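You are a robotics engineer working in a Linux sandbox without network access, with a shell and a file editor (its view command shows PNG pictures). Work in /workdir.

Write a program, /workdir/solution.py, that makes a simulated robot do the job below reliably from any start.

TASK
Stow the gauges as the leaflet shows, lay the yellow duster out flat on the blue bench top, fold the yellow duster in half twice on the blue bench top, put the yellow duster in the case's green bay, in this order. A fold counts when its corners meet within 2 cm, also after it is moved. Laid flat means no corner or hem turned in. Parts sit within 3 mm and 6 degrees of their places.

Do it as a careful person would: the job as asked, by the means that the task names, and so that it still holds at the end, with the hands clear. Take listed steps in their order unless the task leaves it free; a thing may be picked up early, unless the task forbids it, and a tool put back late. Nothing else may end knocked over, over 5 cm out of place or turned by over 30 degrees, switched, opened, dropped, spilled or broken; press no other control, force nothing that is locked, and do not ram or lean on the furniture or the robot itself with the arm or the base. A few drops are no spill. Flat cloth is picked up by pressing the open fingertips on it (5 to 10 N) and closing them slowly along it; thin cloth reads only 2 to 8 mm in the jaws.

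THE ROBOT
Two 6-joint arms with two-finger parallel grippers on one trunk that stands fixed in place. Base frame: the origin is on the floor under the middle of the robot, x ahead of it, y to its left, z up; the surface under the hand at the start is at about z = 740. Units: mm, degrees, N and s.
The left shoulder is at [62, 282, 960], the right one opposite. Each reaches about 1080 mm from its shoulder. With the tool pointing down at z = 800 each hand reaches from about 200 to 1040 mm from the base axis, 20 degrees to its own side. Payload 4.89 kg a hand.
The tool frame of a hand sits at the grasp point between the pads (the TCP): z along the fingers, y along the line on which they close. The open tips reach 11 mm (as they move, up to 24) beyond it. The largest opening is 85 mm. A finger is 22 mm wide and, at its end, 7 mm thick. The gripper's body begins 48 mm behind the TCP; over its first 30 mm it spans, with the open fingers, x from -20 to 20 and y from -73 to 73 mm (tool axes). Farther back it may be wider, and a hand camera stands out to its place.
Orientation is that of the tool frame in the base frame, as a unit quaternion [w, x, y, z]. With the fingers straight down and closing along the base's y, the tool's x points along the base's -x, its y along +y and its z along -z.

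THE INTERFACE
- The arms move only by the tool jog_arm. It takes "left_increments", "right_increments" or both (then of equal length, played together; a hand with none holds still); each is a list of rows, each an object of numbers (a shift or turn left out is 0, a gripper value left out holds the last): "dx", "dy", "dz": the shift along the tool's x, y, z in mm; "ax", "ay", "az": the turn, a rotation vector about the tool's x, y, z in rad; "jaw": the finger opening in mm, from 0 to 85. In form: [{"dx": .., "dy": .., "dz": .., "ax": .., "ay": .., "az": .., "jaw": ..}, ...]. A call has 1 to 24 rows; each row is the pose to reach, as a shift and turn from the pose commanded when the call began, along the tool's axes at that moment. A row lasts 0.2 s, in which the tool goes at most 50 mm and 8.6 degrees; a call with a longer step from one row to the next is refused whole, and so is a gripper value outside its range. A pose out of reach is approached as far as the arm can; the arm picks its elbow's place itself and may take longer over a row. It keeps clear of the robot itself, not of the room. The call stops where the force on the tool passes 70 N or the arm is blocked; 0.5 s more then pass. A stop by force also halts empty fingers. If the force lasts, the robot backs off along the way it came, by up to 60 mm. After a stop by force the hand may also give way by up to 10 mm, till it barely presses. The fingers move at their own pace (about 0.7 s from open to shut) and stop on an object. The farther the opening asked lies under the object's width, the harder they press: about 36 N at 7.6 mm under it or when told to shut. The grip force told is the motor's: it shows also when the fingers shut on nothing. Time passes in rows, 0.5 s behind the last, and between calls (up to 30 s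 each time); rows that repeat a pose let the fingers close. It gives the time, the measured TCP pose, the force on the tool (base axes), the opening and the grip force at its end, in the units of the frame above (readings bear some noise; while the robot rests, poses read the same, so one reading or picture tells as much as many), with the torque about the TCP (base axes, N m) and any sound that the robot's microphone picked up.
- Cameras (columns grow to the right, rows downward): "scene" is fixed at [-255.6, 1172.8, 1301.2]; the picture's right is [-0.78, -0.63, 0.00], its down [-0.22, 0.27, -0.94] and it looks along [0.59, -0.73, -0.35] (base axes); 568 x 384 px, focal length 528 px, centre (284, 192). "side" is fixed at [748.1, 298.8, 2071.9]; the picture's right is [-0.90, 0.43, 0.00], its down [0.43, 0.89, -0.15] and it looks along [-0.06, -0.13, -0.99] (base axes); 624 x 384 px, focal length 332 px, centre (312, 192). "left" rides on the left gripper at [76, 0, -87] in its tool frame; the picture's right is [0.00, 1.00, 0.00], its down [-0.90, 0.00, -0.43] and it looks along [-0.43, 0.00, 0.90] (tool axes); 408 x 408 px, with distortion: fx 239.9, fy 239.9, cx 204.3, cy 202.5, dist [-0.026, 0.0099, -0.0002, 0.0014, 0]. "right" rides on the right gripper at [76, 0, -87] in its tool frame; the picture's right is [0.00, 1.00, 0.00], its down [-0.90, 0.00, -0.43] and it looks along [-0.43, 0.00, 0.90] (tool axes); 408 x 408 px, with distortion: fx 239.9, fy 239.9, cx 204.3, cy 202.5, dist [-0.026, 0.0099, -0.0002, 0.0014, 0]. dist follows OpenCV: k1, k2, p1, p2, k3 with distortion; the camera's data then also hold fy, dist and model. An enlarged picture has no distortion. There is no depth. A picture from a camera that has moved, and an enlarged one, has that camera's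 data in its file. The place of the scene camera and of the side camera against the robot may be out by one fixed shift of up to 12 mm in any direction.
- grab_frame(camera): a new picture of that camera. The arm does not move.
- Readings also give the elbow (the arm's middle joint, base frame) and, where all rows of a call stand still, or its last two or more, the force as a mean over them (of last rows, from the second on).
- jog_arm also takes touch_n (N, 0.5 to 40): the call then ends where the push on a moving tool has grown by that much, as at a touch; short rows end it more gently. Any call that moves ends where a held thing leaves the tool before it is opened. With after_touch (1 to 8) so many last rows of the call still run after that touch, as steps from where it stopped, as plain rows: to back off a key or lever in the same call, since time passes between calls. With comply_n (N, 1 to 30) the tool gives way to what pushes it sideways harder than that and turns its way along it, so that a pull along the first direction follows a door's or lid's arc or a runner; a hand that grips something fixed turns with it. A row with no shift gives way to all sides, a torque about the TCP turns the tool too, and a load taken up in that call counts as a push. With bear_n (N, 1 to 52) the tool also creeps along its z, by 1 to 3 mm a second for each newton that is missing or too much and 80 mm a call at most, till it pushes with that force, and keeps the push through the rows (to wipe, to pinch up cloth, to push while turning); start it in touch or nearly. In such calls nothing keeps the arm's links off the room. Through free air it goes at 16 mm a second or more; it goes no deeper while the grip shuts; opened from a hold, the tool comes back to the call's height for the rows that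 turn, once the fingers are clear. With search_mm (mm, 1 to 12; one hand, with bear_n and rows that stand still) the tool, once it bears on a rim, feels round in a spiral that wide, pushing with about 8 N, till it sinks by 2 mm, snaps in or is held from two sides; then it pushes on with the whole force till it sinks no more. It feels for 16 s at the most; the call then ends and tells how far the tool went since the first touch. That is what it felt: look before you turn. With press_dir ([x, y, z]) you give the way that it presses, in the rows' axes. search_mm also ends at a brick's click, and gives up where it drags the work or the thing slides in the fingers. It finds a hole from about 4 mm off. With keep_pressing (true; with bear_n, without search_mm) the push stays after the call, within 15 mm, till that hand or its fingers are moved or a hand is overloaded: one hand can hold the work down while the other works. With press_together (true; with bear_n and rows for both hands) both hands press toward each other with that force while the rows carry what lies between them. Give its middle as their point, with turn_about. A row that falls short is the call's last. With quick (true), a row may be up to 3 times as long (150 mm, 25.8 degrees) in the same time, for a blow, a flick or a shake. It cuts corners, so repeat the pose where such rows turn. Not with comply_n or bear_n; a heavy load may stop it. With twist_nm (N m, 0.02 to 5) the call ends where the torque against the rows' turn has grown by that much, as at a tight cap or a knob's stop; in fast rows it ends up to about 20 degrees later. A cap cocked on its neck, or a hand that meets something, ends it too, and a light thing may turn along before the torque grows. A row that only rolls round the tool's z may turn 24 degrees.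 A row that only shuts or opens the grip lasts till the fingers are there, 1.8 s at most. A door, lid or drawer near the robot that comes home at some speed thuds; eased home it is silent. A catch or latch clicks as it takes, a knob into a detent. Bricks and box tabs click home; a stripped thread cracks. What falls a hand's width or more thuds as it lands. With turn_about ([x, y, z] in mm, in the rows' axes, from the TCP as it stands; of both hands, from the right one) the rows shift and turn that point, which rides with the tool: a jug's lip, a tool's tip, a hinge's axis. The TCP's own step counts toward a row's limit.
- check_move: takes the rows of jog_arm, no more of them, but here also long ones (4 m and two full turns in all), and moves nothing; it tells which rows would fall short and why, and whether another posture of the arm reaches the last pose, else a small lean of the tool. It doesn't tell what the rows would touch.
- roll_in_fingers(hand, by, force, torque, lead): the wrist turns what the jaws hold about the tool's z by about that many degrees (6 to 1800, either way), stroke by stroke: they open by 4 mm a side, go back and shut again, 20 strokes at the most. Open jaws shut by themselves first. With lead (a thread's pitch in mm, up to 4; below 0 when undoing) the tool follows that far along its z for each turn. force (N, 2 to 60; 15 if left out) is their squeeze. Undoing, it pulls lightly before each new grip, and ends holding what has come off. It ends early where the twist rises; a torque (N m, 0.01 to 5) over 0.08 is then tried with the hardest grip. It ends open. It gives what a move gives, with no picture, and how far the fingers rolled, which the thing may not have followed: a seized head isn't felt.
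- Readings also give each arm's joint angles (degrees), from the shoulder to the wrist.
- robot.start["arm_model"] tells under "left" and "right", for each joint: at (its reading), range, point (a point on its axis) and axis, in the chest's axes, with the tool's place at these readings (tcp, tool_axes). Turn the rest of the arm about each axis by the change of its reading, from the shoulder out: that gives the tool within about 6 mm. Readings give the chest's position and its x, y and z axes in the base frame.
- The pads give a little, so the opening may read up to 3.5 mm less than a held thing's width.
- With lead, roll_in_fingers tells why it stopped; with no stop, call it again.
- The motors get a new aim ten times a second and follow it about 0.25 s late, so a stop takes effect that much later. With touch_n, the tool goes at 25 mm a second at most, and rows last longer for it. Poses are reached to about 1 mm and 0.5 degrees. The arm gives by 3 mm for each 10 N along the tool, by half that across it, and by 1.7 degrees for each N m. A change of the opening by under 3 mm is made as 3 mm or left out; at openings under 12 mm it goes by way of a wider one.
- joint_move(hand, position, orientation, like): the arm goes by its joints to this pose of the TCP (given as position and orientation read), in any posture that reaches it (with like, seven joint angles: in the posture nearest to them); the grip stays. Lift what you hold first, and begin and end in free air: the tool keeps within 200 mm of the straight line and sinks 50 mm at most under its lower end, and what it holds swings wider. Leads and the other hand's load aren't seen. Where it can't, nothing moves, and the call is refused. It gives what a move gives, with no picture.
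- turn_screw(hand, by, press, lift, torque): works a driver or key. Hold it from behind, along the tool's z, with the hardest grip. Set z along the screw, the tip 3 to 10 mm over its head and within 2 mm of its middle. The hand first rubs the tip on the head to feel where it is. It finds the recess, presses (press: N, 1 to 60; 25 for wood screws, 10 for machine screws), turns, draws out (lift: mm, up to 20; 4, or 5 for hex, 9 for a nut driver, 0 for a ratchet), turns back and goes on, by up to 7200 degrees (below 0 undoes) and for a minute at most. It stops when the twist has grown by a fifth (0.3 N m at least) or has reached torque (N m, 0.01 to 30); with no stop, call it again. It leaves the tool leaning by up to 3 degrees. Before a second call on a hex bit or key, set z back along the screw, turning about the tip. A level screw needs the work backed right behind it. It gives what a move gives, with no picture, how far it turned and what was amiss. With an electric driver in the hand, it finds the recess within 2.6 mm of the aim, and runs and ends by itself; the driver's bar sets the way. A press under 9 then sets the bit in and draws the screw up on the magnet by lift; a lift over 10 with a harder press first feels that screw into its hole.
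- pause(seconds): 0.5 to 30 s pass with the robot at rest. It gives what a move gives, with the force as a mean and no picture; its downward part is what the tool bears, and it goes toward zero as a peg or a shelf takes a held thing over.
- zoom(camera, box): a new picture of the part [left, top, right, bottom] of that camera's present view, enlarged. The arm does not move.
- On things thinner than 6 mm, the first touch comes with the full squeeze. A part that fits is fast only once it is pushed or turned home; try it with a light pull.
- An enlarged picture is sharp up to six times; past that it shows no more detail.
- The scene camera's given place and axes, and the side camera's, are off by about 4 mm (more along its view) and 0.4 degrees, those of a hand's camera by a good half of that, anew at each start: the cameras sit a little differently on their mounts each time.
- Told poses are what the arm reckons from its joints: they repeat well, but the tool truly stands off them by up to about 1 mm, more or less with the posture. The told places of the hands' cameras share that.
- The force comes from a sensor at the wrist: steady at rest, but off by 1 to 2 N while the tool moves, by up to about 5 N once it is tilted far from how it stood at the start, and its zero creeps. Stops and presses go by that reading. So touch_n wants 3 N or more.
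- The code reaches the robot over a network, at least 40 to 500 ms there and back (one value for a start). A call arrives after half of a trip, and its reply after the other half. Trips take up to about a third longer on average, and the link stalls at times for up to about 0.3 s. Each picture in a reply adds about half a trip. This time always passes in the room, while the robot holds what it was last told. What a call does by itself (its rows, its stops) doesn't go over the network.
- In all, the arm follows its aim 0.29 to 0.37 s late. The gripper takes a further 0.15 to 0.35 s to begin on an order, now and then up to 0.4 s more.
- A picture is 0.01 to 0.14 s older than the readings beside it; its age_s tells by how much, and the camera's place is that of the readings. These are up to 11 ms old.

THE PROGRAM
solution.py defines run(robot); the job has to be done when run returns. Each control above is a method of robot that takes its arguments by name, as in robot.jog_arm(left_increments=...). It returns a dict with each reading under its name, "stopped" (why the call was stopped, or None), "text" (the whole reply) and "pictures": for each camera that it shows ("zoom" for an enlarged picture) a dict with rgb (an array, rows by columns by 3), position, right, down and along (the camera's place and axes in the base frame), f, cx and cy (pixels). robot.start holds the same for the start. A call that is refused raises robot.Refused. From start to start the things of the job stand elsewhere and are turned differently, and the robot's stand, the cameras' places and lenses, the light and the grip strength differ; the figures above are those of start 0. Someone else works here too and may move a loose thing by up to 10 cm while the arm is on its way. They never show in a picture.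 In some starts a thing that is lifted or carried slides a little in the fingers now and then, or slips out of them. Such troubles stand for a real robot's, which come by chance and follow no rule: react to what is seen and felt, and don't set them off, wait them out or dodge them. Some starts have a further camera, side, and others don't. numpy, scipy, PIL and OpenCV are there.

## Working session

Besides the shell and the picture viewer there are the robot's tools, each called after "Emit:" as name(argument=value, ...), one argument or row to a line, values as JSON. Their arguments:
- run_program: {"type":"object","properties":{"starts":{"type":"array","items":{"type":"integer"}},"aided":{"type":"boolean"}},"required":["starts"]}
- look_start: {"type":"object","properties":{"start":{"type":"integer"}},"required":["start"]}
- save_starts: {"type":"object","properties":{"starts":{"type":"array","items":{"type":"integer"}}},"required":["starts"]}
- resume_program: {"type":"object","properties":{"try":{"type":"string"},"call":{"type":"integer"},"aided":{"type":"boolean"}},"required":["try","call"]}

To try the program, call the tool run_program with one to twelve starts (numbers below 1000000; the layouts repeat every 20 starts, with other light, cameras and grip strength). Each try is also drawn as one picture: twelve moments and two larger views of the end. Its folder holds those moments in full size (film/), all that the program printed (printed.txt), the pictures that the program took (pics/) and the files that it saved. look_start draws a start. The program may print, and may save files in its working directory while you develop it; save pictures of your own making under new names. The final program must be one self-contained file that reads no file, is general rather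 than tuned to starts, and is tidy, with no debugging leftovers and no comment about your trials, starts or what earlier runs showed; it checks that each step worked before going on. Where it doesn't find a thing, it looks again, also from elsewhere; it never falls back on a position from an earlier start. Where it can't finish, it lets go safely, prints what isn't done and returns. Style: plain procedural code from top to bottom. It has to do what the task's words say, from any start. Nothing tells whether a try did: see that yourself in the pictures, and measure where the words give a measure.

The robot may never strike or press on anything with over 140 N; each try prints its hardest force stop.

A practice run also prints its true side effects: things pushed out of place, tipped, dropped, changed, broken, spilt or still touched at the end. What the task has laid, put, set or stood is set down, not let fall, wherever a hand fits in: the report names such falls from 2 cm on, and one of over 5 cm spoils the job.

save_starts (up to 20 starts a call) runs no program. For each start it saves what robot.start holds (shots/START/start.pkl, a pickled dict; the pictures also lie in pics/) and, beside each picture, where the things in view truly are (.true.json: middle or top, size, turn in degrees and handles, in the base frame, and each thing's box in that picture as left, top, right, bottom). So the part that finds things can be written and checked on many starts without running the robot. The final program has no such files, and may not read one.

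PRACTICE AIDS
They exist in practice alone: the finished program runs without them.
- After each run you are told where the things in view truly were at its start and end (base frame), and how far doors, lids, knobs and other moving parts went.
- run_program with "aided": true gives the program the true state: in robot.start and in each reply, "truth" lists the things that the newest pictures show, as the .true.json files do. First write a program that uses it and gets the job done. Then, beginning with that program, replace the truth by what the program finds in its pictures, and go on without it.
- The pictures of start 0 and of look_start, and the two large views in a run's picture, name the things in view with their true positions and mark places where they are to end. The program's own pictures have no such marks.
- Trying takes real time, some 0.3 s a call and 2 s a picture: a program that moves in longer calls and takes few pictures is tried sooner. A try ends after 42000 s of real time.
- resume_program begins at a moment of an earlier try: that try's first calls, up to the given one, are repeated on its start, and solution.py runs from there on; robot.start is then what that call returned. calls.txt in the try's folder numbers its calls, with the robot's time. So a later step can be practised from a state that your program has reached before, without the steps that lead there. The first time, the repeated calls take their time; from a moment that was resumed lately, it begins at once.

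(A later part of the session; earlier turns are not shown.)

```bash
cd /workdir && cat src/20_fit.py src/30_things.py src/50_gauges.py
```

```text
# ---------------------------------------------------------------- fitting edge models
# An outline is an array of rows [x, y, z, tangent x, y, z] in the frame of its thing.

def arc(radius, z, centre=(0.0, 0.0), middle=0.0, half=180.0, spacing=2.0):
    count = max(int(np.radians(2 * half) * radius / spacing), 3)
    angles = np.radians(middle + half * (2 * (np.arange(count) + 0.5) / count - 1))
    cos, sin = np.cos(angles), np.sin(angles)
    return np.stack([centre[0] + radius * cos, centre[1] + radius * sin, z + 0 * cos, -sin, cos, 0 * cos], 1)


def line(start, end, spacing=2.0):
    start, end = np.array(start, float), np.array(end, float)
    count = max(int(length(end - start) / spacing), 2)
    shares = (np.arange(count)[:, None] + 1) / (count + 1)
    return np.hstack([start + shares * (end - start), np.tile(unit(end - start), (count, 1))])


def flanks(radius, low, high, view):
    """The two straight sides of an upright cylinder as seen from the bearing view."""
    return np.vstack([line(at_height(radius * heading(view + side), low),
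                           at_height(radius * heading(view + side), high), 3.0) for side in (-88, 88)])


def placed(outline, pose):
    """The outline in the base frame, for a pose (x, y, yaw) on the bench."""
    turn = spin(UP, pose[2])
    return np.hstack([outline[:, :3] @ turn.T + at_height(pose, BENCH), outline[:, 3:] @ turn.T])


def pixels_and_normals(picture, outline):
    pixels = project(picture, outline[:, :3])
    run = project(picture, outline[:, :3] + 0.1 * outline[:, 3:]) - pixels
    return pixels, np.stack([-run[:, 1], run[:, 0]], 1) / np.maximum(np.hypot(*run.T), 1e-9)[:, None]


def pixels_per_mm(picture, point):
    return picture["f"] / ((point - picture["position"]) @ picture["along"])


def gradients(picture, blur):
    tone = cv2.GaussianBlur(np.log(picture["rgb"].astype(np.float32) + 25.0), (0, 0), blur)
    return cv2.Scharr(tone, cv2.CV_32F, 1, 0) / 32, cv2.Scharr(tone, cv2.CV_32F, 0, 1) / 32


def edge_field(picture, blur=1.1):
    """For each pixel, the doubled direction of the edge there; its size goes to one on a clear edge."""
    gx, gy = gradients(picture, blur)
    xx, yy, xy = (gx * gx).sum(2), (gy * gy).sum(2), (gx * gy).sum(2)
    floor = max(6.0 * float(np.median(xx + yy)), (0.035 / blur) ** 2)
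    return np.stack([xx - yy, 2 * xy], 2) / (xx + yy + floor)[..., None]


def match(picture, field, outline, shifts=np.zeros((1, 3))):
    """How well the outline lies on edges, from -1 to 1, for each of the shifts."""
    _, normals = pixels_and_normals(picture, outline)
    doubled = np.stack([normals[:, 0] ** 2 - normals[:, 1] ** 2, 2 * normals[:, 0] * normals[:, 1]], 1)
    pixels = project(picture, outline[None, :, :3] + shifts[:, None])
    found = cv2.remap(field, pixels.astype(np.float32), None, cv2.INTER_LINEAR)
    return (found * doubled).sum(2).mean(1)


def search(picture, field, outline_of, centre, span, spacing, yaws):
    """The best (score, pose) on a grid round the centre; outline_of(pose) gives the outline."""
    steps = np.arange(-span, span + 1e-6, spacing)
    shifts = np.stack(np.meshgrid(steps, steps, 0.0), -1).reshape(-1, 3)
    best = (-1.0, None)
    for yaw in yaws:
        scores = match(picture, field, outline_of(np.r_[centre[:2], yaw]), shifts)
        if scores.max() > best[0]:
            best = (float(scores.max()), np.r_[centre[:2] + shifts[scores.argmax(), :2], yaw])
    return best


def nearest_edges(picture, slopes, outline, reach):
    """For each point of the outline: the edge pixel across it within reach, the normal, and a weight."""
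    pixels, normals = pixels_and_normals(picture, outline)
    offsets = np.linspace(-reach, reach, 21)
    probes = (pixels[:, None] + offsets[None, :, None] * normals[:, None]).astype(np.float32)
    gx, gy = (cv2.remap(slope, probes, None, cv2.INTER_CUBIC) for slope in slopes)
    strength = np.linalg.norm(gx * normals[:, None, :1] + gy * normals[:, None, 1:], axis=2)
    inner = strength[:, 1:-1]
    peaks = inner * (inner > strength[:, :-2]) * (inner >= strength[:, 2:])
    rows, best = np.arange(len(pixels)), (peaks * np.exp(-(offsets[1:-1] / reach) ** 2)).argmax(1)
    before, top, after = (strength[rows, best + k] for k in (0, 1, 2))
    between = np.clip(0.5 * (before - after) / np.minimum(before - 2 * top + after, -1e-6), -0.5, 0.5)
    across = offsets[best + 1] + between * (offsets[1] - offsets[0])
    return pixels + across[:, None] * normals, normals, np.clip((peaks[rows, best] - 0.01) / 0.05, 0, 1)


def refine(pictures, views_of, values, reaches=(4.0, 2.5, 1.5), stiffness=0.02):
    """Adjusts values till the (picture, outline) pairs of views_of(values) lie on their edges.

    Gives the values and the share of the outline that then lies within a pixel of an edge."""
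    values = start = np.array(values, float)
    slopes = [gradients(picture, 0.8) for picture in pictures]
    for reach in reaches:
        targets = [nearest_edges(picture, slope, outline, reach)
                   for (picture, outline), slope in zip(views_of(values), slopes)]

        def misses(trial):
            return np.concatenate([((project(picture, outline[:, :3]) - edges) * normals).sum(1)
                                   for (picture, outline), (edges, normals, _) in zip(views_of(trial), targets)])

        weights = np.concatenate([weight for _, _, weight in targets])
        values = values + least_squares(
            lambda change: np.r_[misses(values + change) * weights, stiffness * (values + change - start)],
            np.zeros(len(values)), loss="cauchy", f_scale=reach / 4, max_nfev=15).x
    return values, float(np.mean((np.abs(misses(values)) < 1.0) * (weights > 0.1)))


# ---------------------------------------------------------------- the things of the job
# The case's frame: origin on the bench under its middle, x toward the pockets, y to the left.

DECK = 22.0
CASE_HALF = np.array([170.0, 100.0])
BAY_MIDDLE = np.array([-71.5, 0.0])
BAY_FLOOR = 10.0


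def gauge(shape, radius, height, grip, tips, seats, foot):
    """grip: width in the jaws; tips: their height on it; foot: height of its underside when stowed."""
    return SimpleNamespace(shape=shape, radius=radius, height=height, grip=grip, tips=tips, seats=seats, foot=foot)


GAUGES = {
    "small plug": gauge("plug", 8.8, 44.0, 15.0, 25.0, [(147.0, 62.0)], 10.0),
    "middle plug": gauge("plug", 11.8, 44.0, 15.0, 25.0, [(147.0, 0.0)], 10.0),
    "large plug": gauge("plug", 14.8, 44.0, 15.0, 25.0, [(147.0, -62.0)], 10.0),
    "cylinder square": gauge("cylinder", 9.8, 46.0, 19.6, 22.0, [(101.0, -78.0)], 10.0),
    "vee block": gauge("vee", 22.8, 30.0, 28.0, 15.0, [(101.0, -34.0), (101.0, 34.0)], 10.0),
    "small ring": gauge("ring", 17.0, 16.0, 34.0, 3.5, [(52.0, 64.0)], DECK),
    "middle ring": gauge("ring", 20.0, 16.0, 40.0, 3.5, [(52.0, 4.0)], DECK),
    "large ring": gauge("ring", 23.0, 16.0, 46.0, 3.5, [(52.0, -62.0)], DECK),
}
LEAFLET_STEPS = (("plug",), ("cylinder", "vee"), ("ring",))


def gauge_outline(name, view):
    """The edges of a standing gauge that show from the bearing view, in its own frame."""
    kind = GAUGES[name]
    radius = kind.radius
    if kind.shape == "ring":
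        return np.vstack([arc(radius, 15.3), arc(radius - 7.45, 16.0), arc(radius - 10.0, 15.0, spacing=3.0),
                          arc(radius, 0.3, middle=view, half=55.0)])
    if kind.shape == "plug":
        return np.vstack([arc(6.0, 44.0), arc(7.5, 42.0, middle=view + 180, half=85.0, spacing=1.2),
                          flanks(7.5, 27.0, 42.0, view),
                          arc(radius, 21.2, middle=view, half=120.0 if radius > 10 else 95.0, spacing=1.2)])
    if kind.shape == "cylinder":
        return np.vstack([arc(radius, 45.0, middle=view + 180, half=88.0, spacing=1.0),
                          arc(9.4, 45.7, middle=view, half=80.0), flanks(radius, 4.0, 44.0, view),
                          arc(radius, 0.6, middle=view, half=70.0)])
    edges = []
    for side in (1, -1):
        edges += [line((-18, 14 * side, 30), (18, 14 * side, 30)),
                  line((-18, 11.45 * side, 30), (18, 11.45 * side, 30), 3.0),
                  line((-18, 0.5 * side, 17.4), (18, 0.5 * side, 17.4), 4.0)]
        edges += [line((18 * end, 0.5 * side, 17.4), (18 * end, 11.45 * side, 30), 1.5) for end in (1, -1)]
    return np.vstack(edges)


def standing_outline(picture, name, pose, foot=0.0):
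    view = bearing(picture["position"][:2] - pose[:2]) - pose[2]
    return placed(gauge_outline(name, view) + [0, 0, foot, 0, 0, 0], pose)


def case_outline(filled=()):
    """The deck's edges and those of its seats that are still empty."""
    edges = [line((170, -98, DECK), (170, 98, DECK), 3.0), line((20, -90, DECK), (20, 90, DECK), 4.0)]
    edges += [line((22, side, DECK), (168, side, DECK), 3.0) for side in (-100, 100)]
    for kind in GAUGES.values():
        for seat in kind.seats:
            if seat in filled:
                continue
            if kind.shape == "vee":
                corners = [(seat[0] + 14.4 * a, seat[1] + 18.4 * b, DECK) for a, b in ((1, 1), (1, -1), (-1, -1), (-1, 1))]
                edges += [line(corners[k - 1], corners[k]) for k in range(4)]
            elif kind.shape == "ring":
                edges.append(arc(kind.radius - 10.2, 33.5, seat, spacing=3.0))
            else:
                edges.append(arc(kind.radius + 0.2, DECK, seat))
    return np.vstack(edges)


def on_case(rig, point):
    """A point of the case's frame in the base frame, seen from above."""
    return rig.case[:2] + spin(UP, rig.case[2])[:2, :2] @ np.asarray(point, float)


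def case_corners(rig, margin=0.0):
    return np.array([on_case(rig, (CASE_HALF + margin) * signs) for signs in ((1, 1), (1, -1), (-1, -1), (-1, 1))])


# ---------------------------------------------------------------- stowing the gauges

CARRY = BENCH + 68.0


def unhidden(rig, picture, outline, below_tcp):
    """The part of an outline that shows in the picture in front of the hand and what it holds."""
    frame, origin = axes(rig, "right"), position(rig, "right")
    eye, points = frame.T @ (picture["position"] - origin), (outline[:, :3] - origin) @ frame
    crossing = eye + (points - eye) * (below_tcp - eye[2]) / (points[:, 2:] - eye[2])
    pixels = project(picture, outline[:, :3])
    return outline[(crossing[:, 0] > 26) & (pixels.min(1) > 6) & (pixels.max(1) < picture["rgb"].shape[0] - 7)]


def fit_case(rig, picture, span, below_tcp=0.0):
    """The case's pose in the picture, looked for within span of where it was, or None."""
    model = case_outline(rig.filled)
    shown = unhidden(rig, picture, np.hstack([placed(model, rig.case), model]), below_tcp)[:, 6:]
    if len(shown) < 60:
        return None
    field = edge_field(picture, 1.3)
    _, pose = search(picture, field, lambda pose: placed(shown, pose), rig.case, span, 1.0,
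                     rig.case[2] + np.arange(-0.4, 0.41, 0.1) * span)
    pose, share = refine([picture], lambda pose: [(picture, placed(shown, pose))], pose)
    show("case", picture, placed(shown, pose))
    note("case", pose, share, len(shown))
    return pose if share > 0.55 else None


def calibrate(rig):
    """Finds how the right camera truly sits on its hand, from three views of the empty deck."""
    park(rig, "left")
    rig.camera_fix["right"] = np.zeros(6)
    pictures, points = [], []
    model = case_outline(rig.filled)
    for yaw, offset, height in ((-70.0, (95.0, 30.0), 190.0), (0.0, (125.0, 0.0), 150.0), (70.0, (95.0, -30.0), 190.0)):
        move(rig, "right", at_height(on_case(rig, offset), BENCH + height), downward(yaw), 85.0)
        picture = take_closeup(rig, "right", at_height(on_case(rig, (95.0, 0.0)), BENCH + DECK), 125.0)
        pose = fit_case(rig, picture, 12.0)
        if pose is None:
            return False
        shown = unhidden(rig, picture, np.hstack([placed(model, pose), model]), 0.0)
        pictures.append(picture)
        points.append((shown[:, 6:], project(picture, shown[:, :3])))

    def views_of(values):
        return [(corrected(picture, values[3:]), placed(shown, values[:3]))
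                for picture, (shown, _) in zip(pictures, points)]

    def misses(values):
        return np.concatenate([(project(picture, outline[:, :3]) - pixels).ravel() for (picture, outline), (_, pixels)
                               in zip(views_of(values), points)] + [values[3:] * [2, 2, 2, 20, 20, 20]])

    values = least_squares(misses, np.r_[pose, np.zeros(6)]).x
    values, share = refine(pictures, views_of, values, (2.5, 1.5), np.array([0, 0, 0, 0.2, 0.2, 0.2, 6, 6, 6]))
    note("calibration", values, share)
    if share < 0.6:
        return False
    rig.case, rig.camera_fix["right"] = values[:3], values[3:]
    return True


def find_everything(rig):
    for shift in (0.0, 45.0, -45.0):
        if survey(rig, shift) and (rig.camera_fix["right"].any() or calibrate(rig)):
            return
    raise Stuck("the case was not found")


def room_round(rig, points, apart_from):
    """The least horizontal gap between the points and whatever stands as high as they are."""
    xy, height = points[:, :2], points[:, 2] - BENCH
    local = np.abs((xy - rig.case[:2]) @ spin(UP, rig.case[2])[:2, :2]) - CASE_HALF
    gaps = [np.where(height < 34, np.hypot(*np.maximum(local, 0).T) + np.minimum(local.max(1), 0), 99.0)]
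    gaps.append(read_grid(rig.grid, rig.leaflet_gap, xy) + 0.3 * height - 4.0)
    for spot in rig.loose:
        if spot is not apart_from:
            radius, top = (GAUGES[spot.name].radius, GAUGES[spot.name].height) if spot.name else \
                (17.0 if spot.red else 24.0, 46.0)
            gaps.append(np.where(height < top + 4, np.hypot(*(xy - spot.xy).T) - radius, 99.0))
    return float(np.min(gaps))


def hand_hull(jaw):
    """Points on the outside of the hand at this opening, in the tool's frame."""
    sections = ((0, 11, 0), (0, 11, 7), (25, 11, 11), (36, 14, 22), (50, 18, 36), (75, 20, 45))
    points = [(x * wide, side * (jaw / 2 + out), tip_reach(jaw) - back)
              for back, wide, out in sections for x in (-1, 0, 1) for side in (-1, 1)]
    return np.array(points + [(x, y, -95.0) for x in (-45, 100) for y in (-45, 45)] + [(-45, 0, -200.0)], float)


def plan_grip(rig, spot, xy, yaw):
    """The roomiest way to take a standing gauge at this pose; the right hand, upright, where it can."""
    kind = GAUGES[spot.name]
    if kind.shape == "vee":
        ways = [(wrap(yaw + turn, 180.0), width) for turn, width in ((0.0, 28.0), (90.0, 36.0))]
    else:
        ways = [(turn, kind.grip) for turn in np.arange(-90.0, 91.0, 15.0)]
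    best = None
    for hand in HANDS:
        for pitch in (0.0, -12.0, -24.0):
            for turn_by, width in ways:
                turn = downward(turn_by, pitch)
                tips = BENCH + kind.tips + 11.0 * np.sin(np.radians(-pitch))
                place = at_height(xy, tips) - turn[:, 2] * tip_reach(width)
                if stretch(hand, place + 60.0 * UP, turn) > 0.965:
                    continue
                room = room_round(rig, place + hand_hull(width + 10.0) @ turn.T, spot)
                direct = hand == "right" and pitch == 0.0
                merit = 3 * min(room, 4.0) + min(room, 12.0) + 9 * direct + pitch / 8 - abs(turn_by) / 45 - 3 * (width > kind.grip)
                if best is None or merit > best.merit:
                    best = SimpleNamespace(hand=hand, place=place, turn=turn, width=width, direct=direct, merit=merit,
                                           room=room, pitch=pitch, yaw=turn_by)
    return best


def hover_over(rig, xy):
    """Brings the camera of the hand that suits best over this point; gives that hand."""
    hand = "right" if stretch("right", at_height(xy, BENCH + 90), downward()) < 0.965 \
        else min(HANDS, key=lambda hand: length(xy - ARM_BASE[hand]))
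    place = at_height(xy, BENCH + 140.0)
    while stretch(hand, place, downward()) > 0.965:
        place[:2] -= 10.0 * unit(place[:2] - ARM_BASE[hand])
    park(rig, other(hand))
    travel(rig, hand, place, downward(), 85.0)
    return hand


def travel(rig, hand, place, turn, jaw=None):
    """Goes to the pose by way of the higher of its height and the present one."""
    here = position(rig, hand)
    route = [(place, turn, jaw)]
    if here[2] < place[2] - 10:
        route.insert(0, (at_height(here, place[2]), axes(rig, hand), None))
    elif here[2] > place[2] + 10 and length((place - here)[:2]) > 30:
        route.insert(0, (at_height(place, min(here[2], place[2] + 60)), turn, jaw))
    if follow(rig, {hand: route}):
        raise Stuck("the arm met something on its way")


def forget(rig, spot):
    rig.loose = [known for known in rig.loose if known is not spot]


def inspect(rig, spot):
    """Looks closely at a loose thing and at what stands round it; tells whether it is a standing gauge."""
    hand = hover_over(rig, spot.xy)
    for radius in (75.0, 150.0):
        picture = take_closeup(rig, hand, at_height(spot.xy, BENCH + 20), radius)
        seen = spot_gauges(rig, picture, make_grid(spot.xy - radius, spot.xy + radius, 1.0))
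        rest = [known for known in rig.loose if known is not spot]
        fresh = [new for new in seen if all(length(new.xy - known.xy) > 20 for known in rest)]
        fresh.sort(key=lambda new: length(new.xy - spot.xy))
        rig.loose += fresh[1:]
        if not fresh:
            continue
        moved = length(fresh[0].xy - spot.xy) > 25
        spot.xy, spot.red = fresh[0].xy, fresh[0].red
        if moved or radius > 75.0:
            hand = hover_over(rig, spot.xy)
            picture = take_closeup(rig, hand, at_height(spot.xy, BENCH + 20), 75.0)
        found = identify(picture, spot)
        if found:
            spot.name, spot.xy, spot.yaw = found[0], found[1][:2], found[1][2]
        return bool(found)
    forget(rig, spot)
    return False


def see_held(rig, held):
    """Measures how the gauge sits in the fingers; gives how far it has shifted there, or None if it is not seen."""
    kind, hand = GAUGES[held.name], held.hand
    origin, frame = position(rig, hand), axes(rig, hand)
    middle = np.array([0.0, 0.0, kind.height - 8.0])
    picture = take_closeup(rig, hand, origin + frame @ (held.foot + held.turn @ middle), 42.0)
    model = gauge_outline(held.name, bearing(held.turn.T @ (CAMERA_AT - held.foot)))
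    model = np.hstack([model[:, :3] @ held.turn.T + held.foot, model[:, 3:] @ held.turn.T])
    model = model[(np.abs(model[:, 1]) < held.width / 2 - 1.2) | (model[:, 0] > 16)]
    pivot = np.array([0.0, 0.0, 12.0])

    def shifted(values):
        tilt = spin([0, 1, 0], values[3])
        return np.hstack([((model[:, :3] - pivot) @ tilt.T + pivot + values[:3]) @ frame.T + origin,
                          model[:, 3:] @ tilt.T @ frame.T])

    field = edge_field(picture, 2.0)
    shifts = np.stack(np.meshgrid(np.arange(-8.0, 8.1, 0.4), np.arange(-3.0, 3.1, 0.5), 0.0), -1).reshape(-1, 3)
    start = np.r_[shifts[match(picture, field, shifted(np.zeros(4)), shifts @ frame.T).argmax()], 0.0]
    free, free_share = refine([picture], lambda values: [(picture, shifted(values))], start, (6.0, 4.0, 2.5))
    values, share = refine([picture], lambda values: [(picture, shifted(values))], start, (6.0, 4.0, 2.5),
                           np.array([0.02, 0.02, 50.0, 50.0]))
    show("held", picture, shifted(values), shifted(free))
    note("held", held.name, "w", opening(rig, hand), values, share, match(picture, field, shifted(values)), "free", free, free_share)
    tilt = spin([0, 1, 0], values[3])
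    held.foot, held.turn = tilt @ (held.foot - pivot) + pivot + values[:3], tilt @ held.turn
    return length(values[:3])


def take_gauge(rig, spot):
    """Grips the standing gauge and lifts it; gives what is held, or None."""
    grip = plan_grip(rig, spot, spot.xy, spot.yaw)
    if grip is None or grip.room < -2.0:
        raise Stuck("the " + spot.name + " cannot be reached")
    note("grip", spot.name, grip.hand, grip.yaw, grip.pitch, grip.width, grip.room)
    hand = grip.hand
    park(rig, other(hand))
    above = at_height(grip.place, BENCH + 54.0 + tip_reach(grip.width))
    travel(rig, hand, above, grip.turn, grip.width + 10.0)
    if not move(rig, hand, grip.place, grip.turn, step=5.0, touch_n=4.0):
        set_jaws(rig, [hand], grip.width - 9.0)
        if abs(opening(rig, hand) - grip.width + 1.0) < 3.0:
            origin, frame = position(rig, hand), axes(rig, hand)
            along = spin(UP, spot.yaw)[:, 0] @ frame
            yaw = grip.yaw + (0.0 if abs(along[0]) > abs(along[1]) else 90.0)
            held = SimpleNamespace(name=spot.name, hand=hand, width=grip.width, direct=grip.direct, pitch=grip.pitch,
                                   foot=frame.T @ (at_height(spot.xy, BENCH) - origin) * [1, 0, 1],
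                                   turn=frame.T @ spin(UP, yaw))
            if see_held(rig, held) is not None:
                forget(rig, spot)
                move(rig, hand, origin + (CARRY - BENCH) * UP, grip.turn, step=25.0)
                return held
    note("grip failed", opening(rig, hand), rig.reading["stopped"])
    set_jaws(rig, [hand], grip.width + 10.0)
    move(rig, hand, above, grip.turn)
    return None


def pose_for(held, foot, yaw):
    """The tool's pose that stands the held gauge upright with its foot at this point."""
    turn = spin(UP, yaw) @ held.turn.T
    return foot - turn @ held.foot, turn


def upright_yaw(held, wanted, period):
    """The gauge's yaw, a whole number of periods from wanted, that keeps the hand's own nearest to zero."""
    natural = bearing((downward(0.0, held.pitch) @ held.turn)[:, 0])
    return natural + wrap(wanted - natural, period)


def let_go(rig, held):
    set_jaws(rig, [held.hand], held.width + 7.0)
    move(rig, held.hand, at_height(position(rig, held.hand), BENCH + 100.0), step=25.0)


def free_place(rig, near, hands):
    """A bare place on the bench, near the given one, that the hands reach with ease."""
    grid = rig.grid
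    taken = ~rig.bench | rig.leaflet | rig.duster_area | polygon_mask(grid, case_corners(rig))
    gap = distance_to(grid, taken)
    for spot in rig.loose:
        gap = np.minimum(gap, np.linalg.norm(grid.xy - spot.xy, axis=2) - 24.0)
    beyond = np.max([np.linalg.norm(grid.xy - ARM_BASE[hand], axis=2) for hand in hands], axis=0) - 840.0
    merit = np.minimum(gap, 60.0) - np.maximum(beyond, 0.0) - 0.03 * np.linalg.norm(grid.xy - near, axis=2)
    return grid.xy.reshape(-1, 2)[merit.argmax()]


def set_down(rig, held):
    """Stands the held gauge on a free place that the right hand reaches."""
    hand = held.hand
    xy = free_place(rig, position(rig, hand)[:2], {hand, "right"})
    yaw = upright_yaw(held, 0.0, 1e-3)
    place, turn = pose_for(held, at_height(xy, BENCH), yaw)
    follow(rig, {hand: [(place + (CARRY - BENCH) * UP, turn, None), (place + 14.0 * UP, turn, None)]}, 35.0)
    move(rig, hand, place - 10.0 * UP, turn, step=2.5, touch_n=4.0)
    let_go(rig, held)
    rig.loose.append(SimpleNamespace(xy=xy, red=GAUGES[held.name].shape == "plug", name=held.name, yaw=yaw, misses=0))


def insert(rig, held):
    """Carries the held gauge to its seat and puts it in; tells whether it is home."""
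    kind = GAUGES[held.name]
    seat = next(seat for seat in kind.seats if seat not in rig.filled)
    period = 180.0 if kind.shape == "vee" else 90.0 if False else 1e-3
    yaw = upright_yaw(held, rig.case[2] + 90.0, period)
    lookout = (max(seat[0], 125.0), seat[1]) if held.width != 28.0 else seat
    place, turn = pose_for(held, at_height(on_case(rig, lookout), CARRY), yaw)
    move(rig, "right", place, turn, step=35.0)
    see_held(rig, held)
    picture = take_closeup(rig, "right", position(rig, "right") * [1, 1, 0] + (BENCH + DECK) * UP + 60.0 * turn[:, 0], 95.0)
    pose = fit_case(rig, picture, 4.0, held.foot[2])
    if pose is None:
        return False
    rig.case = pose
    yaw = upright_yaw(held, rig.case[2] + 90.0, period)
    home, turn = pose_for(held, at_height(on_case(rig, seat), BENCH + kind.foot), yaw)
    entry = home + (16.0 if kind.shape == "ring" else 15.0) * UP
    follow(rig, {"right": [(at_height(home, position(rig, "right")[2]), turn, None), (entry, turn, None)]}, 20.0)
    settle(rig, "right", entry, turn)
    note("entry", position(rig, "right") - entry)
    move(rig, "right", home - 3.0 * UP, turn, step=2.0, touch_n=5.0)
    note("touch", position(rig, "right") - home, rig.reading["right_ft_force"], rig.reading["stopped"])
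    if position(rig, "right")[2] > home[2] + 2.5:
        jog(rig, {"right": [(position(rig, "right"), axes(rig, "right"), None)] * 2}, bear_n=12.0, search_mm=2.5)
        note("search", position(rig, "right") - home, rig.reading["right_ft_force"], rig.reading["stopped"])
    if position(rig, "right")[2] > home[2] + 2.5:
        move(rig, "right", at_height(position(rig, "right"), home[2] + CARRY - BENCH - kind.foot), step=20.0)
        return False
    let_go(rig, held)
    rig.filled.append(seat)
    return True


def stow_gauges(rig):
    find_everything(rig)
    for shapes in LEAFLET_STEPS:
        for _ in range(20):
            wanted = [name for name, kind in GAUGES.items()
                      if kind.shape in shapes and any(seat not in rig.filled for seat in kind.seats)]
            if not wanted:
                break
            likely = [spot for spot in rig.loose if spot.misses < 2
                      and (spot.name in wanted if spot.name else spot.red == ("plug" in shapes))]
            if not likely:
                find_everything(rig)
                continue
            spot = min(likely, key=lambda spot: (spot.misses, spot.name is None, -spot.xy[1]))
            if not inspect(rig, spot):
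                spot.misses += 1
            elif spot.name in wanted:
                held = take_gauge(rig, spot)
                if held and not (held.direct and insert(rig, held)):
                    set_down(rig, held)
        else:
            raise Stuck("not stowed: " + ", ".join(wanted))
```

```bash
cd /workdir && cat dev/dbg.py dev/c_lib.py dev/heaps.py dev/build.sh dev/last.sh dev/r_g.py dev/util.py
```

```text
np.set_printoptions(precision=2,suppress=True,linewidth=200)
_rig=[None]
def _f(a):
    if isinstance(a,(float,np.floating)): return round(float(a),2)
    if isinstance(a,tuple): return ' '.join(str(_f(b)) for b in a)
    if isinstance(a,str) and a.startswith('stopped in'): return a[:75]
    return a
_n=[0]
class _Count:
    def __init__(s,r): s.r=r
    def __getattr__(s,k):
        v=getattr(s.r,k)
        if k in('start','Refused'): return v
        def f(**kw):
            _n[0]+=1
            return v(**kw)
        return f
_log=open("log.txt","w",buffering=1)
def note(*a):
    print('[%d %.0fs]'%(_n[0],_rig[0].reading['time_s']),*[_f(x) for x in a],file=_log)
def make_rig(robot):
    rig=SimpleNamespace(robot=_Count(robot),reading=robot.start,camera_fix={h:np.zeros(6) for h in HANDS},filled=[],loose=[],grid=make_grid((200.,-800.),(1300.,800.),2.5))
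    _rig[0]=rig
    P=robot.start.get("pictures") or {}
    rig.lenses={h:(P[h] if h in P else rig.robot.grab_frame(camera=h)["pictures"][h]) for h in HANDS}
    rig.scene=P["scene"] if "scene" in P else rig.robot.grab_frame(camera="scene")["pictures"]["scene"]
    if "left_position" not in rig.reading: rig.reading=rig.robot.pause(seconds=0.5)
    return rig
def show(tag,p,*outs):
    im=cv2.resize(p['rgb'],None,fx=1.5,fy=1.5,interpolation=cv2.INTER_CUBIC)
    for o,c in zip(outs,((0,255,0),(255,255,0),(255,0,255))):
        for u,v in project(p,np.asarray(o)[:,:3]): cv2.circle(im,(int((u+.5)*1.5),int((v+.5)*1.5)),1,c,-1)
    cv2.imwrite('d%03d_%s.jpg'%(_n[0],tag),im[...,::-1])

def duster_truth(reply):
    for t in reply.get('truth') or []:
        if 'duster' in t['name']: return t
def snap(tag,centre,radius=300):
    rig=_rig[0]; p=rig.scene; c=np.asarray(centre,float)
    u,v=project(p,c); h=p['f']*radius/((c-p['position'])@p['along'])
    H,W=p['rgb'].shape[:2]; hw=int(min(h*1.3,W/2)); hh=int(min(h*.88,H/2))
    u=int(np.clip(u,hw,W-hw)); v=int(np.clip(v,hh,H-hh))
    r=rig.robot.zoom(camera='scene',box=[u-hw,v-hh,u+hw,v+hh])
    cv2.imwrite('d%03d_%s.jpg'%(_n[0],tag),r['pictures']['zoom']['rgb'][...,::-1])
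    t=duster_truth(r)
    if t: note('TRUTH',tag,{k:v for k,v in t.items() if k not in('name','box','corners')})
    return t
def handsnap(tag,hand,radius=45):
    rig=_rig[0]
    p=take_closeup(rig,hand,position(rig,hand)+axes(rig,hand)[:,2]*20,radius)
    cv2.imwrite('d%03d_%s.jpg'%(_n[0],tag),p['rgb'][...,::-1])
def draw_duster(p,d,holds=(),half=220,res=1.0):
    g=make_grid(d.middle-half,d.middle+half,res); im=from_above(p,g,BENCH+3)[0].copy()
    def px(q): return tuple(int(round(v)) for v in cell_of(g,q[:2])[::-1])
    for q in d.outline[::4]: cv2.circle(im,px(q),0,(255,0,255),-1)
    for c in d.corners: cv2.circle(im,px(c.xy),6,(255,0,0),2)
    for h,col in zip(holds,((0,255,0),(255,255,255))):
        for k in h.pinches:
            for s in (-1,1): cv2.line(im,px(k.xy+s*29.5*k.along+11*left_of(k.along)),px(k.xy+s*29.5*k.along-11*left_of(k.along)),col,3 if col[0]==0 else 1)
    return np.ascontiguousarray(im[::-1,::-1])
def pinch(rig,hand,xy,yaw,span=40.,force=7.,pics=True,up=25):
    turn=downward(yaw)
    travel(rig,hand,at_height(xy,BENCH+tip_reach(span)+50),turn,span)
    move(rig,hand,at_height(xy,BENCH+tip_reach(span)+10),turn,step=15)
    move(rig,hand,at_height(xy,BENCH+tip_reach(span)-6),turn,step=2.5,touch_n=4.)
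    note('touch',hand,position(rig,hand),position(rig,hand)[2]-tip_reach(span)-BENCH,rig.reading[hand+'_ft_force'])
    if pics: handsnap('down',hand)
    p=position(rig,hand)
    jog(rig,{hand:[(p,turn,w) for w in [span,span]+list(np.arange(span-4,-0.1,-4))+[0,0]]},bear_n=force)
    note('shut',hand,position(rig,hand),opening(rig,hand),rig.reading[hand+'_ft_force'],rig.reading['stopped'])
    if up: move(rig,hand,position(rig,hand)+up*UP,turn,step=10)
    note('up',hand,opening(rig,hand),rig.reading[hand+'_ft_force'])
    if pics: handsnap('up',hand)
def both(rig,pts,step=25,**o):
    return follow(rig,{'left':[(np.array(p[0],float),p[2] if len(p)>2 else axes(rig,'left'),None) for p in pts],'right':[(np.array(p[1],float),p[3] if len(p)>2 else axes(rig,'right'),None) for p in pts]},step,**o)
def state(rig,tag):
    note(tag,opening(rig,'left'),opening(rig,'right'),rig.reading['left_ft_force'],rig.reading['right_ft_force'],length(position(rig,'left')-position(rig,'right')),rig.reading['stopped'])
def top(rig,xy,r=240):
    lift(rig,HANDS,900)
    park(rig,'right')
    move(rig,'left',at_height(np.array(xy)+[30,0],1020.),downward(),85)
    p=take_closeup(rig,'left',at_height(xy,BENCH),r); show('top',p)
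    return p
def cross_pinch(rig,hand,c,e,inward,span=40.,**o):
    e=unit(e); n=np.array([-e[1],e[0]]); n*=np.sign(n@inward)
    pinch(rig,hand,c+15*e+(span/2+9)*n,bearing(e),span,**o)
def hem_pinch(rig,hand,c,e,inward,span=32.,deep=9.,**o):
    e=unit(e); n=np.array([-e[1],e[0]]); n*=np.sign(n@inward)
    pinch(rig,hand,c+(span/2+8)*e+deep*n,wrap(bearing(e)-90,180),span,**o)
def spread_release(rig,span,force=3.,hands=HANDS):
    P={h:position(rig,h) for h in hands}; A={h:axes(rig,h) for h in hands}
    out=unit((P['left']-P['right'])*[1,1,0])
    ws=[0,0,0]+list(np.arange(4,span+0.1,4))+[span]
    jog(rig,{h:[(P[h]+out*w/2*(1 if h=='left' else -1),A[h],w) for w in ws] for h in hands},bear_n=force)
    state(rig,'released'); note(position(rig,'left'),position(rig,'right'))
def pinch2(rig,A,B,inward,span=32.,deep=9.,force=7.,pitch=0.,pics=True,edge=9.):
    """A: left corner, B: right corner"""
    e=unit(A-B); n=np.array([-e[1],e[0]]); n*=np.sign(n@inward)
    turn=downward(bearing(e)-90,pitch)
    out={'left':e,'right':-e}
    tips={'left':A-(span/2+edge)*e+deep*n,'right':B+(span/2+edge)*e+deep*n}
    def P(h,z,s=0): return at_height(tips[h]-s*out[h],BENCH+z+11*abs(np.sin(np.radians(pitch))))-turn[:,2]*tip_reach(span)
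    follow(rig,{h:[(P(h,80),turn,span),(P(h,12),turn,span)] for h in HANDS},30)
    follow(rig,{h:[(P(h,3.5),turn,span)] for h in HANDS},5)
    jog(rig,{h:[(P(h,3),turn,span)]*2 for h in HANDS},bear_n=force,press_dir=list(map(float,turn.T@-UP)))
    state(rig,'pressed'); note(position(rig,'left'),position(rig,'right'))
    if pics:
        for h in HANDS: handsnap('down',h)
    Q={h:position(rig,h) for h in HANDS}
    jog(rig,{h:[(Q[h]-np.r_[out[h],0]*(span-w)/2,turn,w) for w in [span]+list(np.arange(span-4,-0.1,-4))+[0,0]] for h in HANDS},bear_n=force,press_dir=list(map(float,turn.T@-UP)))
    state(rig,'shut'); note(position(rig,'left'),position(rig,'right'))
    follow(rig,{h:[(position(rig,h)+20*UP,turn,None)] for h in HANDS},10)
    state(rig,'up')
    if pics:
        for h in HANDS: handsnap('up',h)
def unpinch(rig,hand,span,force=4.,shift=np.zeros(3)):
    p,R=position(rig,hand),axes(rig,hand)
    ws=[0,0,0]+list(np.arange(4,span+0.1,4))+[span]
    jog(rig,{hand:[(p+shift*w/span,R,w) for w in ws]},bear_n=force)
    note('unpinched',position(rig,hand),rig.reading[hand+'_ft_force'])
    lift(rig,[hand],830)
def look(rig,hand,c,tag='corner',r=70):
    move(rig,hand,at_height(np.array(c[:2])+[10,0],850),downward(),85)
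    p=take_closeup(rig,hand,at_height(c,741),r); show(tag,p)
def pinch1(rig,hand,xy,out,span=52.,force=7.,keep=1.,pics=True,layers=2):
    """close along 'out'; keep=1: inner finger stays"""
    out=unit(out); turn=downward(wrap(bearing(out)-90,180))
    def P(z): return at_height(xy,BENCH+z+tip_reach(span))
    follow(rig,{hand:[(P(80),turn,span),(P(16),turn,span)]},30)
    move(rig,hand,P(2+2*layers),turn,step=5)
    jog(rig,{hand:[(P(2+2*layers),turn,span)]*2},bear_n=force)
    note('pressed',position(rig,hand),rig.reading[hand+'_ft_force'])
    Q=position(rig,hand)
    jog(rig,{hand:[(Q-keep*np.r_[out,0]*(span-w)/2,turn,w) for w in [span]+list(np.arange(span-4,-0.1,-4))+[0,0]]},bear_n=force)
    note('shut',position(rig,hand),opening(rig,hand),rig.reading[hand+'_ft_force'])
    move(rig,hand,position(rig,hand)+20*UP,turn,step=10)
    note('up',opening(rig,hand))
    if pics: handsnap('up',hand,70)
def sweep_pose(pin,out,w,roll,z):
    o=np.r_[unit(out),0.]; base=downward(wrap(bearing(out)-90,180))
    turn=spin(np.cross(UP,o),roll)@base
    side=np.sign(base[:,1]@o)*turn[:,1]
    return at_height(pin,z)+side*w/2-turn[:,2]*tip_reach(w),turn
def sweep(rig,hand,edge,out,span=60.,thick=2.9,force=10.,pics=True,gap=4.,maxroll=5.,probe=False):
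    out=unit(out); pin=np.array(edge)-(span-gap)*out
    def roll(w): return min(np.degrees(np.arctan(thick/(w+7))),maxroll)
    def P(z,w=span,r=None): return sweep_pose(pin,out,w,roll(w) if r is None else r,BENCH+z)+(w,)
    follow(rig,{hand:[P(80),P(18)]},30)
    follow(rig,{hand:[P(thick+3)]},5)
    t0=np.array(rig.reading[hand+'_wrist_torque']); f0=np.array(rig.reading[hand+'_ft_force'])
    for r in ((0,1.5,3,4.5,None) if probe else (None,)):
        jog(rig,{hand:[P(thick+1,span,r)]*6},bear_n=force)
        note('pressed',r,position(rig,hand)-P(0,span,r)[0],rig.reading[hand+'_ft_force']-f0,rig.reading[hand+'_wrist_torque']-t0)
    if pics: handsnap('down',hand,70)
    z=position(rig,hand)[2]-P(0)[0][2]-1.
    half=span-28
    jog(rig,{hand:[P(z,w) for w in np.arange(span,half-0.1,-4)]},bear_n=force)
    note('half',position(rig,hand)-P(0,half)[0],rig.reading[hand+'_ft_force']-f0,rig.reading[hand+'_wrist_torque']-t0)
    if pics: handsnap('half',hand,70)
    jog(rig,{hand:[P(z,w) for w in list(np.arange(half,-0.1,-4))+[0,0]]},bear_n=force)
    note('shut',opening(rig,hand),rig.reading[hand+'_ft_force'])
    move(rig,hand,position(rig,hand)+25*UP,downward(wrap(bearing(out)-90,180)),step=10)
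    note('up',opening(rig,hand))
    if pics: handsnap('up',hand,70)
def pair(rig,pts,yaw,step=25,**o):
    """pts: (mid xy, z, half, yaw, pitch)"""
    R={h:[] for h in HANDS}
    for mid,z,half,yw,pitch in pts:
        side=heading(yw+90)
        for h,s in zip(HANDS,(1,-1)): R[h].append((at_height(np.array(mid)+s*half*side,z),downward(yw,pitch),None))
    r=follow(rig,R,step,**o)
    note('pair',*[position(rig,h)-R[h][-1][0] for h in HANDS],r)
    return r
def face_axes(az,a,side=1):
    z=np.r_[np.cos(np.radians(a))*heading(az),-np.sin(np.radians(a))]; x=side*np.r_[heading(az+90),0.]
    return np.stack([x,np.cross(z,x),z],1)
def can(rig,hand,P,R):
    F=axes(rig,hand); v=np.r_[F.T@(P-position(rig,hand)),Rotation.from_matrix(F.T@R).as_rotvec()]
    r=rig.robot.check_move(**{hand+'_increments':[dict(zip(("dx","dy","dz","ax","ay","az"),map(float,v)))]})
    return r['text'][:130].replace('\n',' ')
def tipto(tip,R,w): return (np.array(tip,float)-R[:,2]*tip_reach(w),R,w)
def pinchc(rig,hand,xy,out,span=52.,force=20.,keep=0.,layers=2,rate=4):
    out=unit(out); turn=downward(wrap(bearing(out)-90,180))
    def P(z): return at_height(xy,BENCH+z+tip_reach(span))
    follow(rig,{hand:[(P(80),turn,span),(P(18),turn,span)]},30)
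    move(rig,hand,P(2+2*layers),turn,step=5)
    jog(rig,{hand:[(P(2+2*layers),turn,span)]*6},bear_n=force)
    note('pressed',position(rig,hand),rig.reading[hand+'_ft_force'])
    Q=position(rig,hand)
    jog(rig,{hand:[(Q-keep*np.r_[out,0]*(span-w)/2,turn,w) for w in [span]+list(np.arange(span-rate,-0.1,-rate))+[0,0]]},bear_n=force)
    note('shut',position(rig,hand),opening(rig,hand),rig.reading[hand+'_ft_force'],rig.reading['stopped'])
    move(rig,hand,position(rig,hand)+20*UP,turn,step=10)
    note('up',opening(rig,hand))
    return turn
def iron(rig,hand,pts,yaw,force=6.,span=0.):
    R=downward(yaw)
    for xy in pts:
        follow(rig,{hand:[tipto(at_height(xy,BENCH+35),R,span)]})
        follow(rig,{hand:[tipto(at_height(xy,BENCH+2),R,span)]},8)
        follow(rig,{hand:[tipto(at_height(xy,BENCH+35),R,span)]})
import sys,os,glob,pickle; os.chdir('/workdir/v')
exec(''.join(open(f).read() for f in sorted(glob.glob('../src/*.py')))+open('../dev/dbg.py').read())
ims=[]
for f in sorted(glob.glob('../runs/005*/data.pkl')):
    D=pickle.load(open(f,'rb')); p=D['cloth'][0]
    t=[t for t in D['truth'] if 'duster' in t['name']][0]; c=np.array(t['centre'])
    d=read_duster(p,c[:2]); H=hem_holds(d); C=np.array(t['own_corners'])[:,:2]
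    print(f[12:19],p['rgb'].shape,d.whole,[min((k.xy-C),key=length).round(1) for k in d.corners],[(int(h.worth),int(h.outward)) for h in H])
    ims.append(draw_duster(p,d,H,170,1.1))
cv2.imwrite('a.png',np.hstack(ims)[...,::-1])
#!/bin/bash
cd /workdir; cat src/*.py "$@" > solution.py; python3 -c "import ast;ast.parse(open('solution.py').read())" && wc -l solution.py
#!/bin/bash
cd /workdir; d=$(ls -d runs/* | tail -1); echo $d; cut -c1-${W:-230} $d/log.txt; python3 dev/sheet.py v/a.png ${1:-5} ${2:-340} $d/d*.jpg; date
def run(robot):
    rig=make_rig(robot)
    try: stow_gauges(rig)
    except Stuck as e: print('STUCK',e)
    park(rig,'right'); park(rig,'left')
import json,numpy as np,cv2,pickle,glob
from PIL import Image
def load(f):
    p=json.load(open(f[:-4]+'.json')); p={k:(np.array(v,float) if isinstance(v,list) else v) for k,v in p.items()}
    p['rgb']=np.array(Image.open(f).convert('RGB')); return p
def project(p,P):
    q=np.asarray(P,float)-p['position']; z=q@p['along']; x=q@p['right']/z; y=q@p['down']/z
    if 'dist' in p:
        k1,k2,p1,p2,k3=p['dist']; r=x*x+y*y; s=1+k1*r+k2*r*r+k3*r**3
        x,y=x*s+2*p1*x*y+p2*(r+2*x*x),y*s+p1*(r+2*y*y)+2*p2*x*y
    return np.stack([p['cx']+p['f']*x,p['cy']+p.get('fy',p['f'])*y],-1)
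def ortho(p,c,half,res,z,yaw=0):
    hx,hy=(half,half) if np.isscalar(half) else half
    a,b=np.meshgrid(np.arange(hx,-hx,-res),np.arange(hy,-hy,-res),indexing='ij')
    cs,sn=np.cos(np.radians(yaw)),np.sin(np.radians(yaw))
    P=np.stack([c[0]+cs*a-sn*b,c[1]+sn*a+cs*b,a*0+z],-1)
    uv=project(p,P).astype(np.float32)
    return cv2.remap(p['rgb'],uv[...,0],uv[...,1],cv2.INTER_CUBIC)
def truth(i):
    T={}
    for f in sorted(glob.glob(f'shots/{i}/pics/*.true.json')):
        for t in json.load(open(f))['things']: T[(t['name'],tuple(t.get('centre',t.get('top'))))]=t
    return list(T.values())
```

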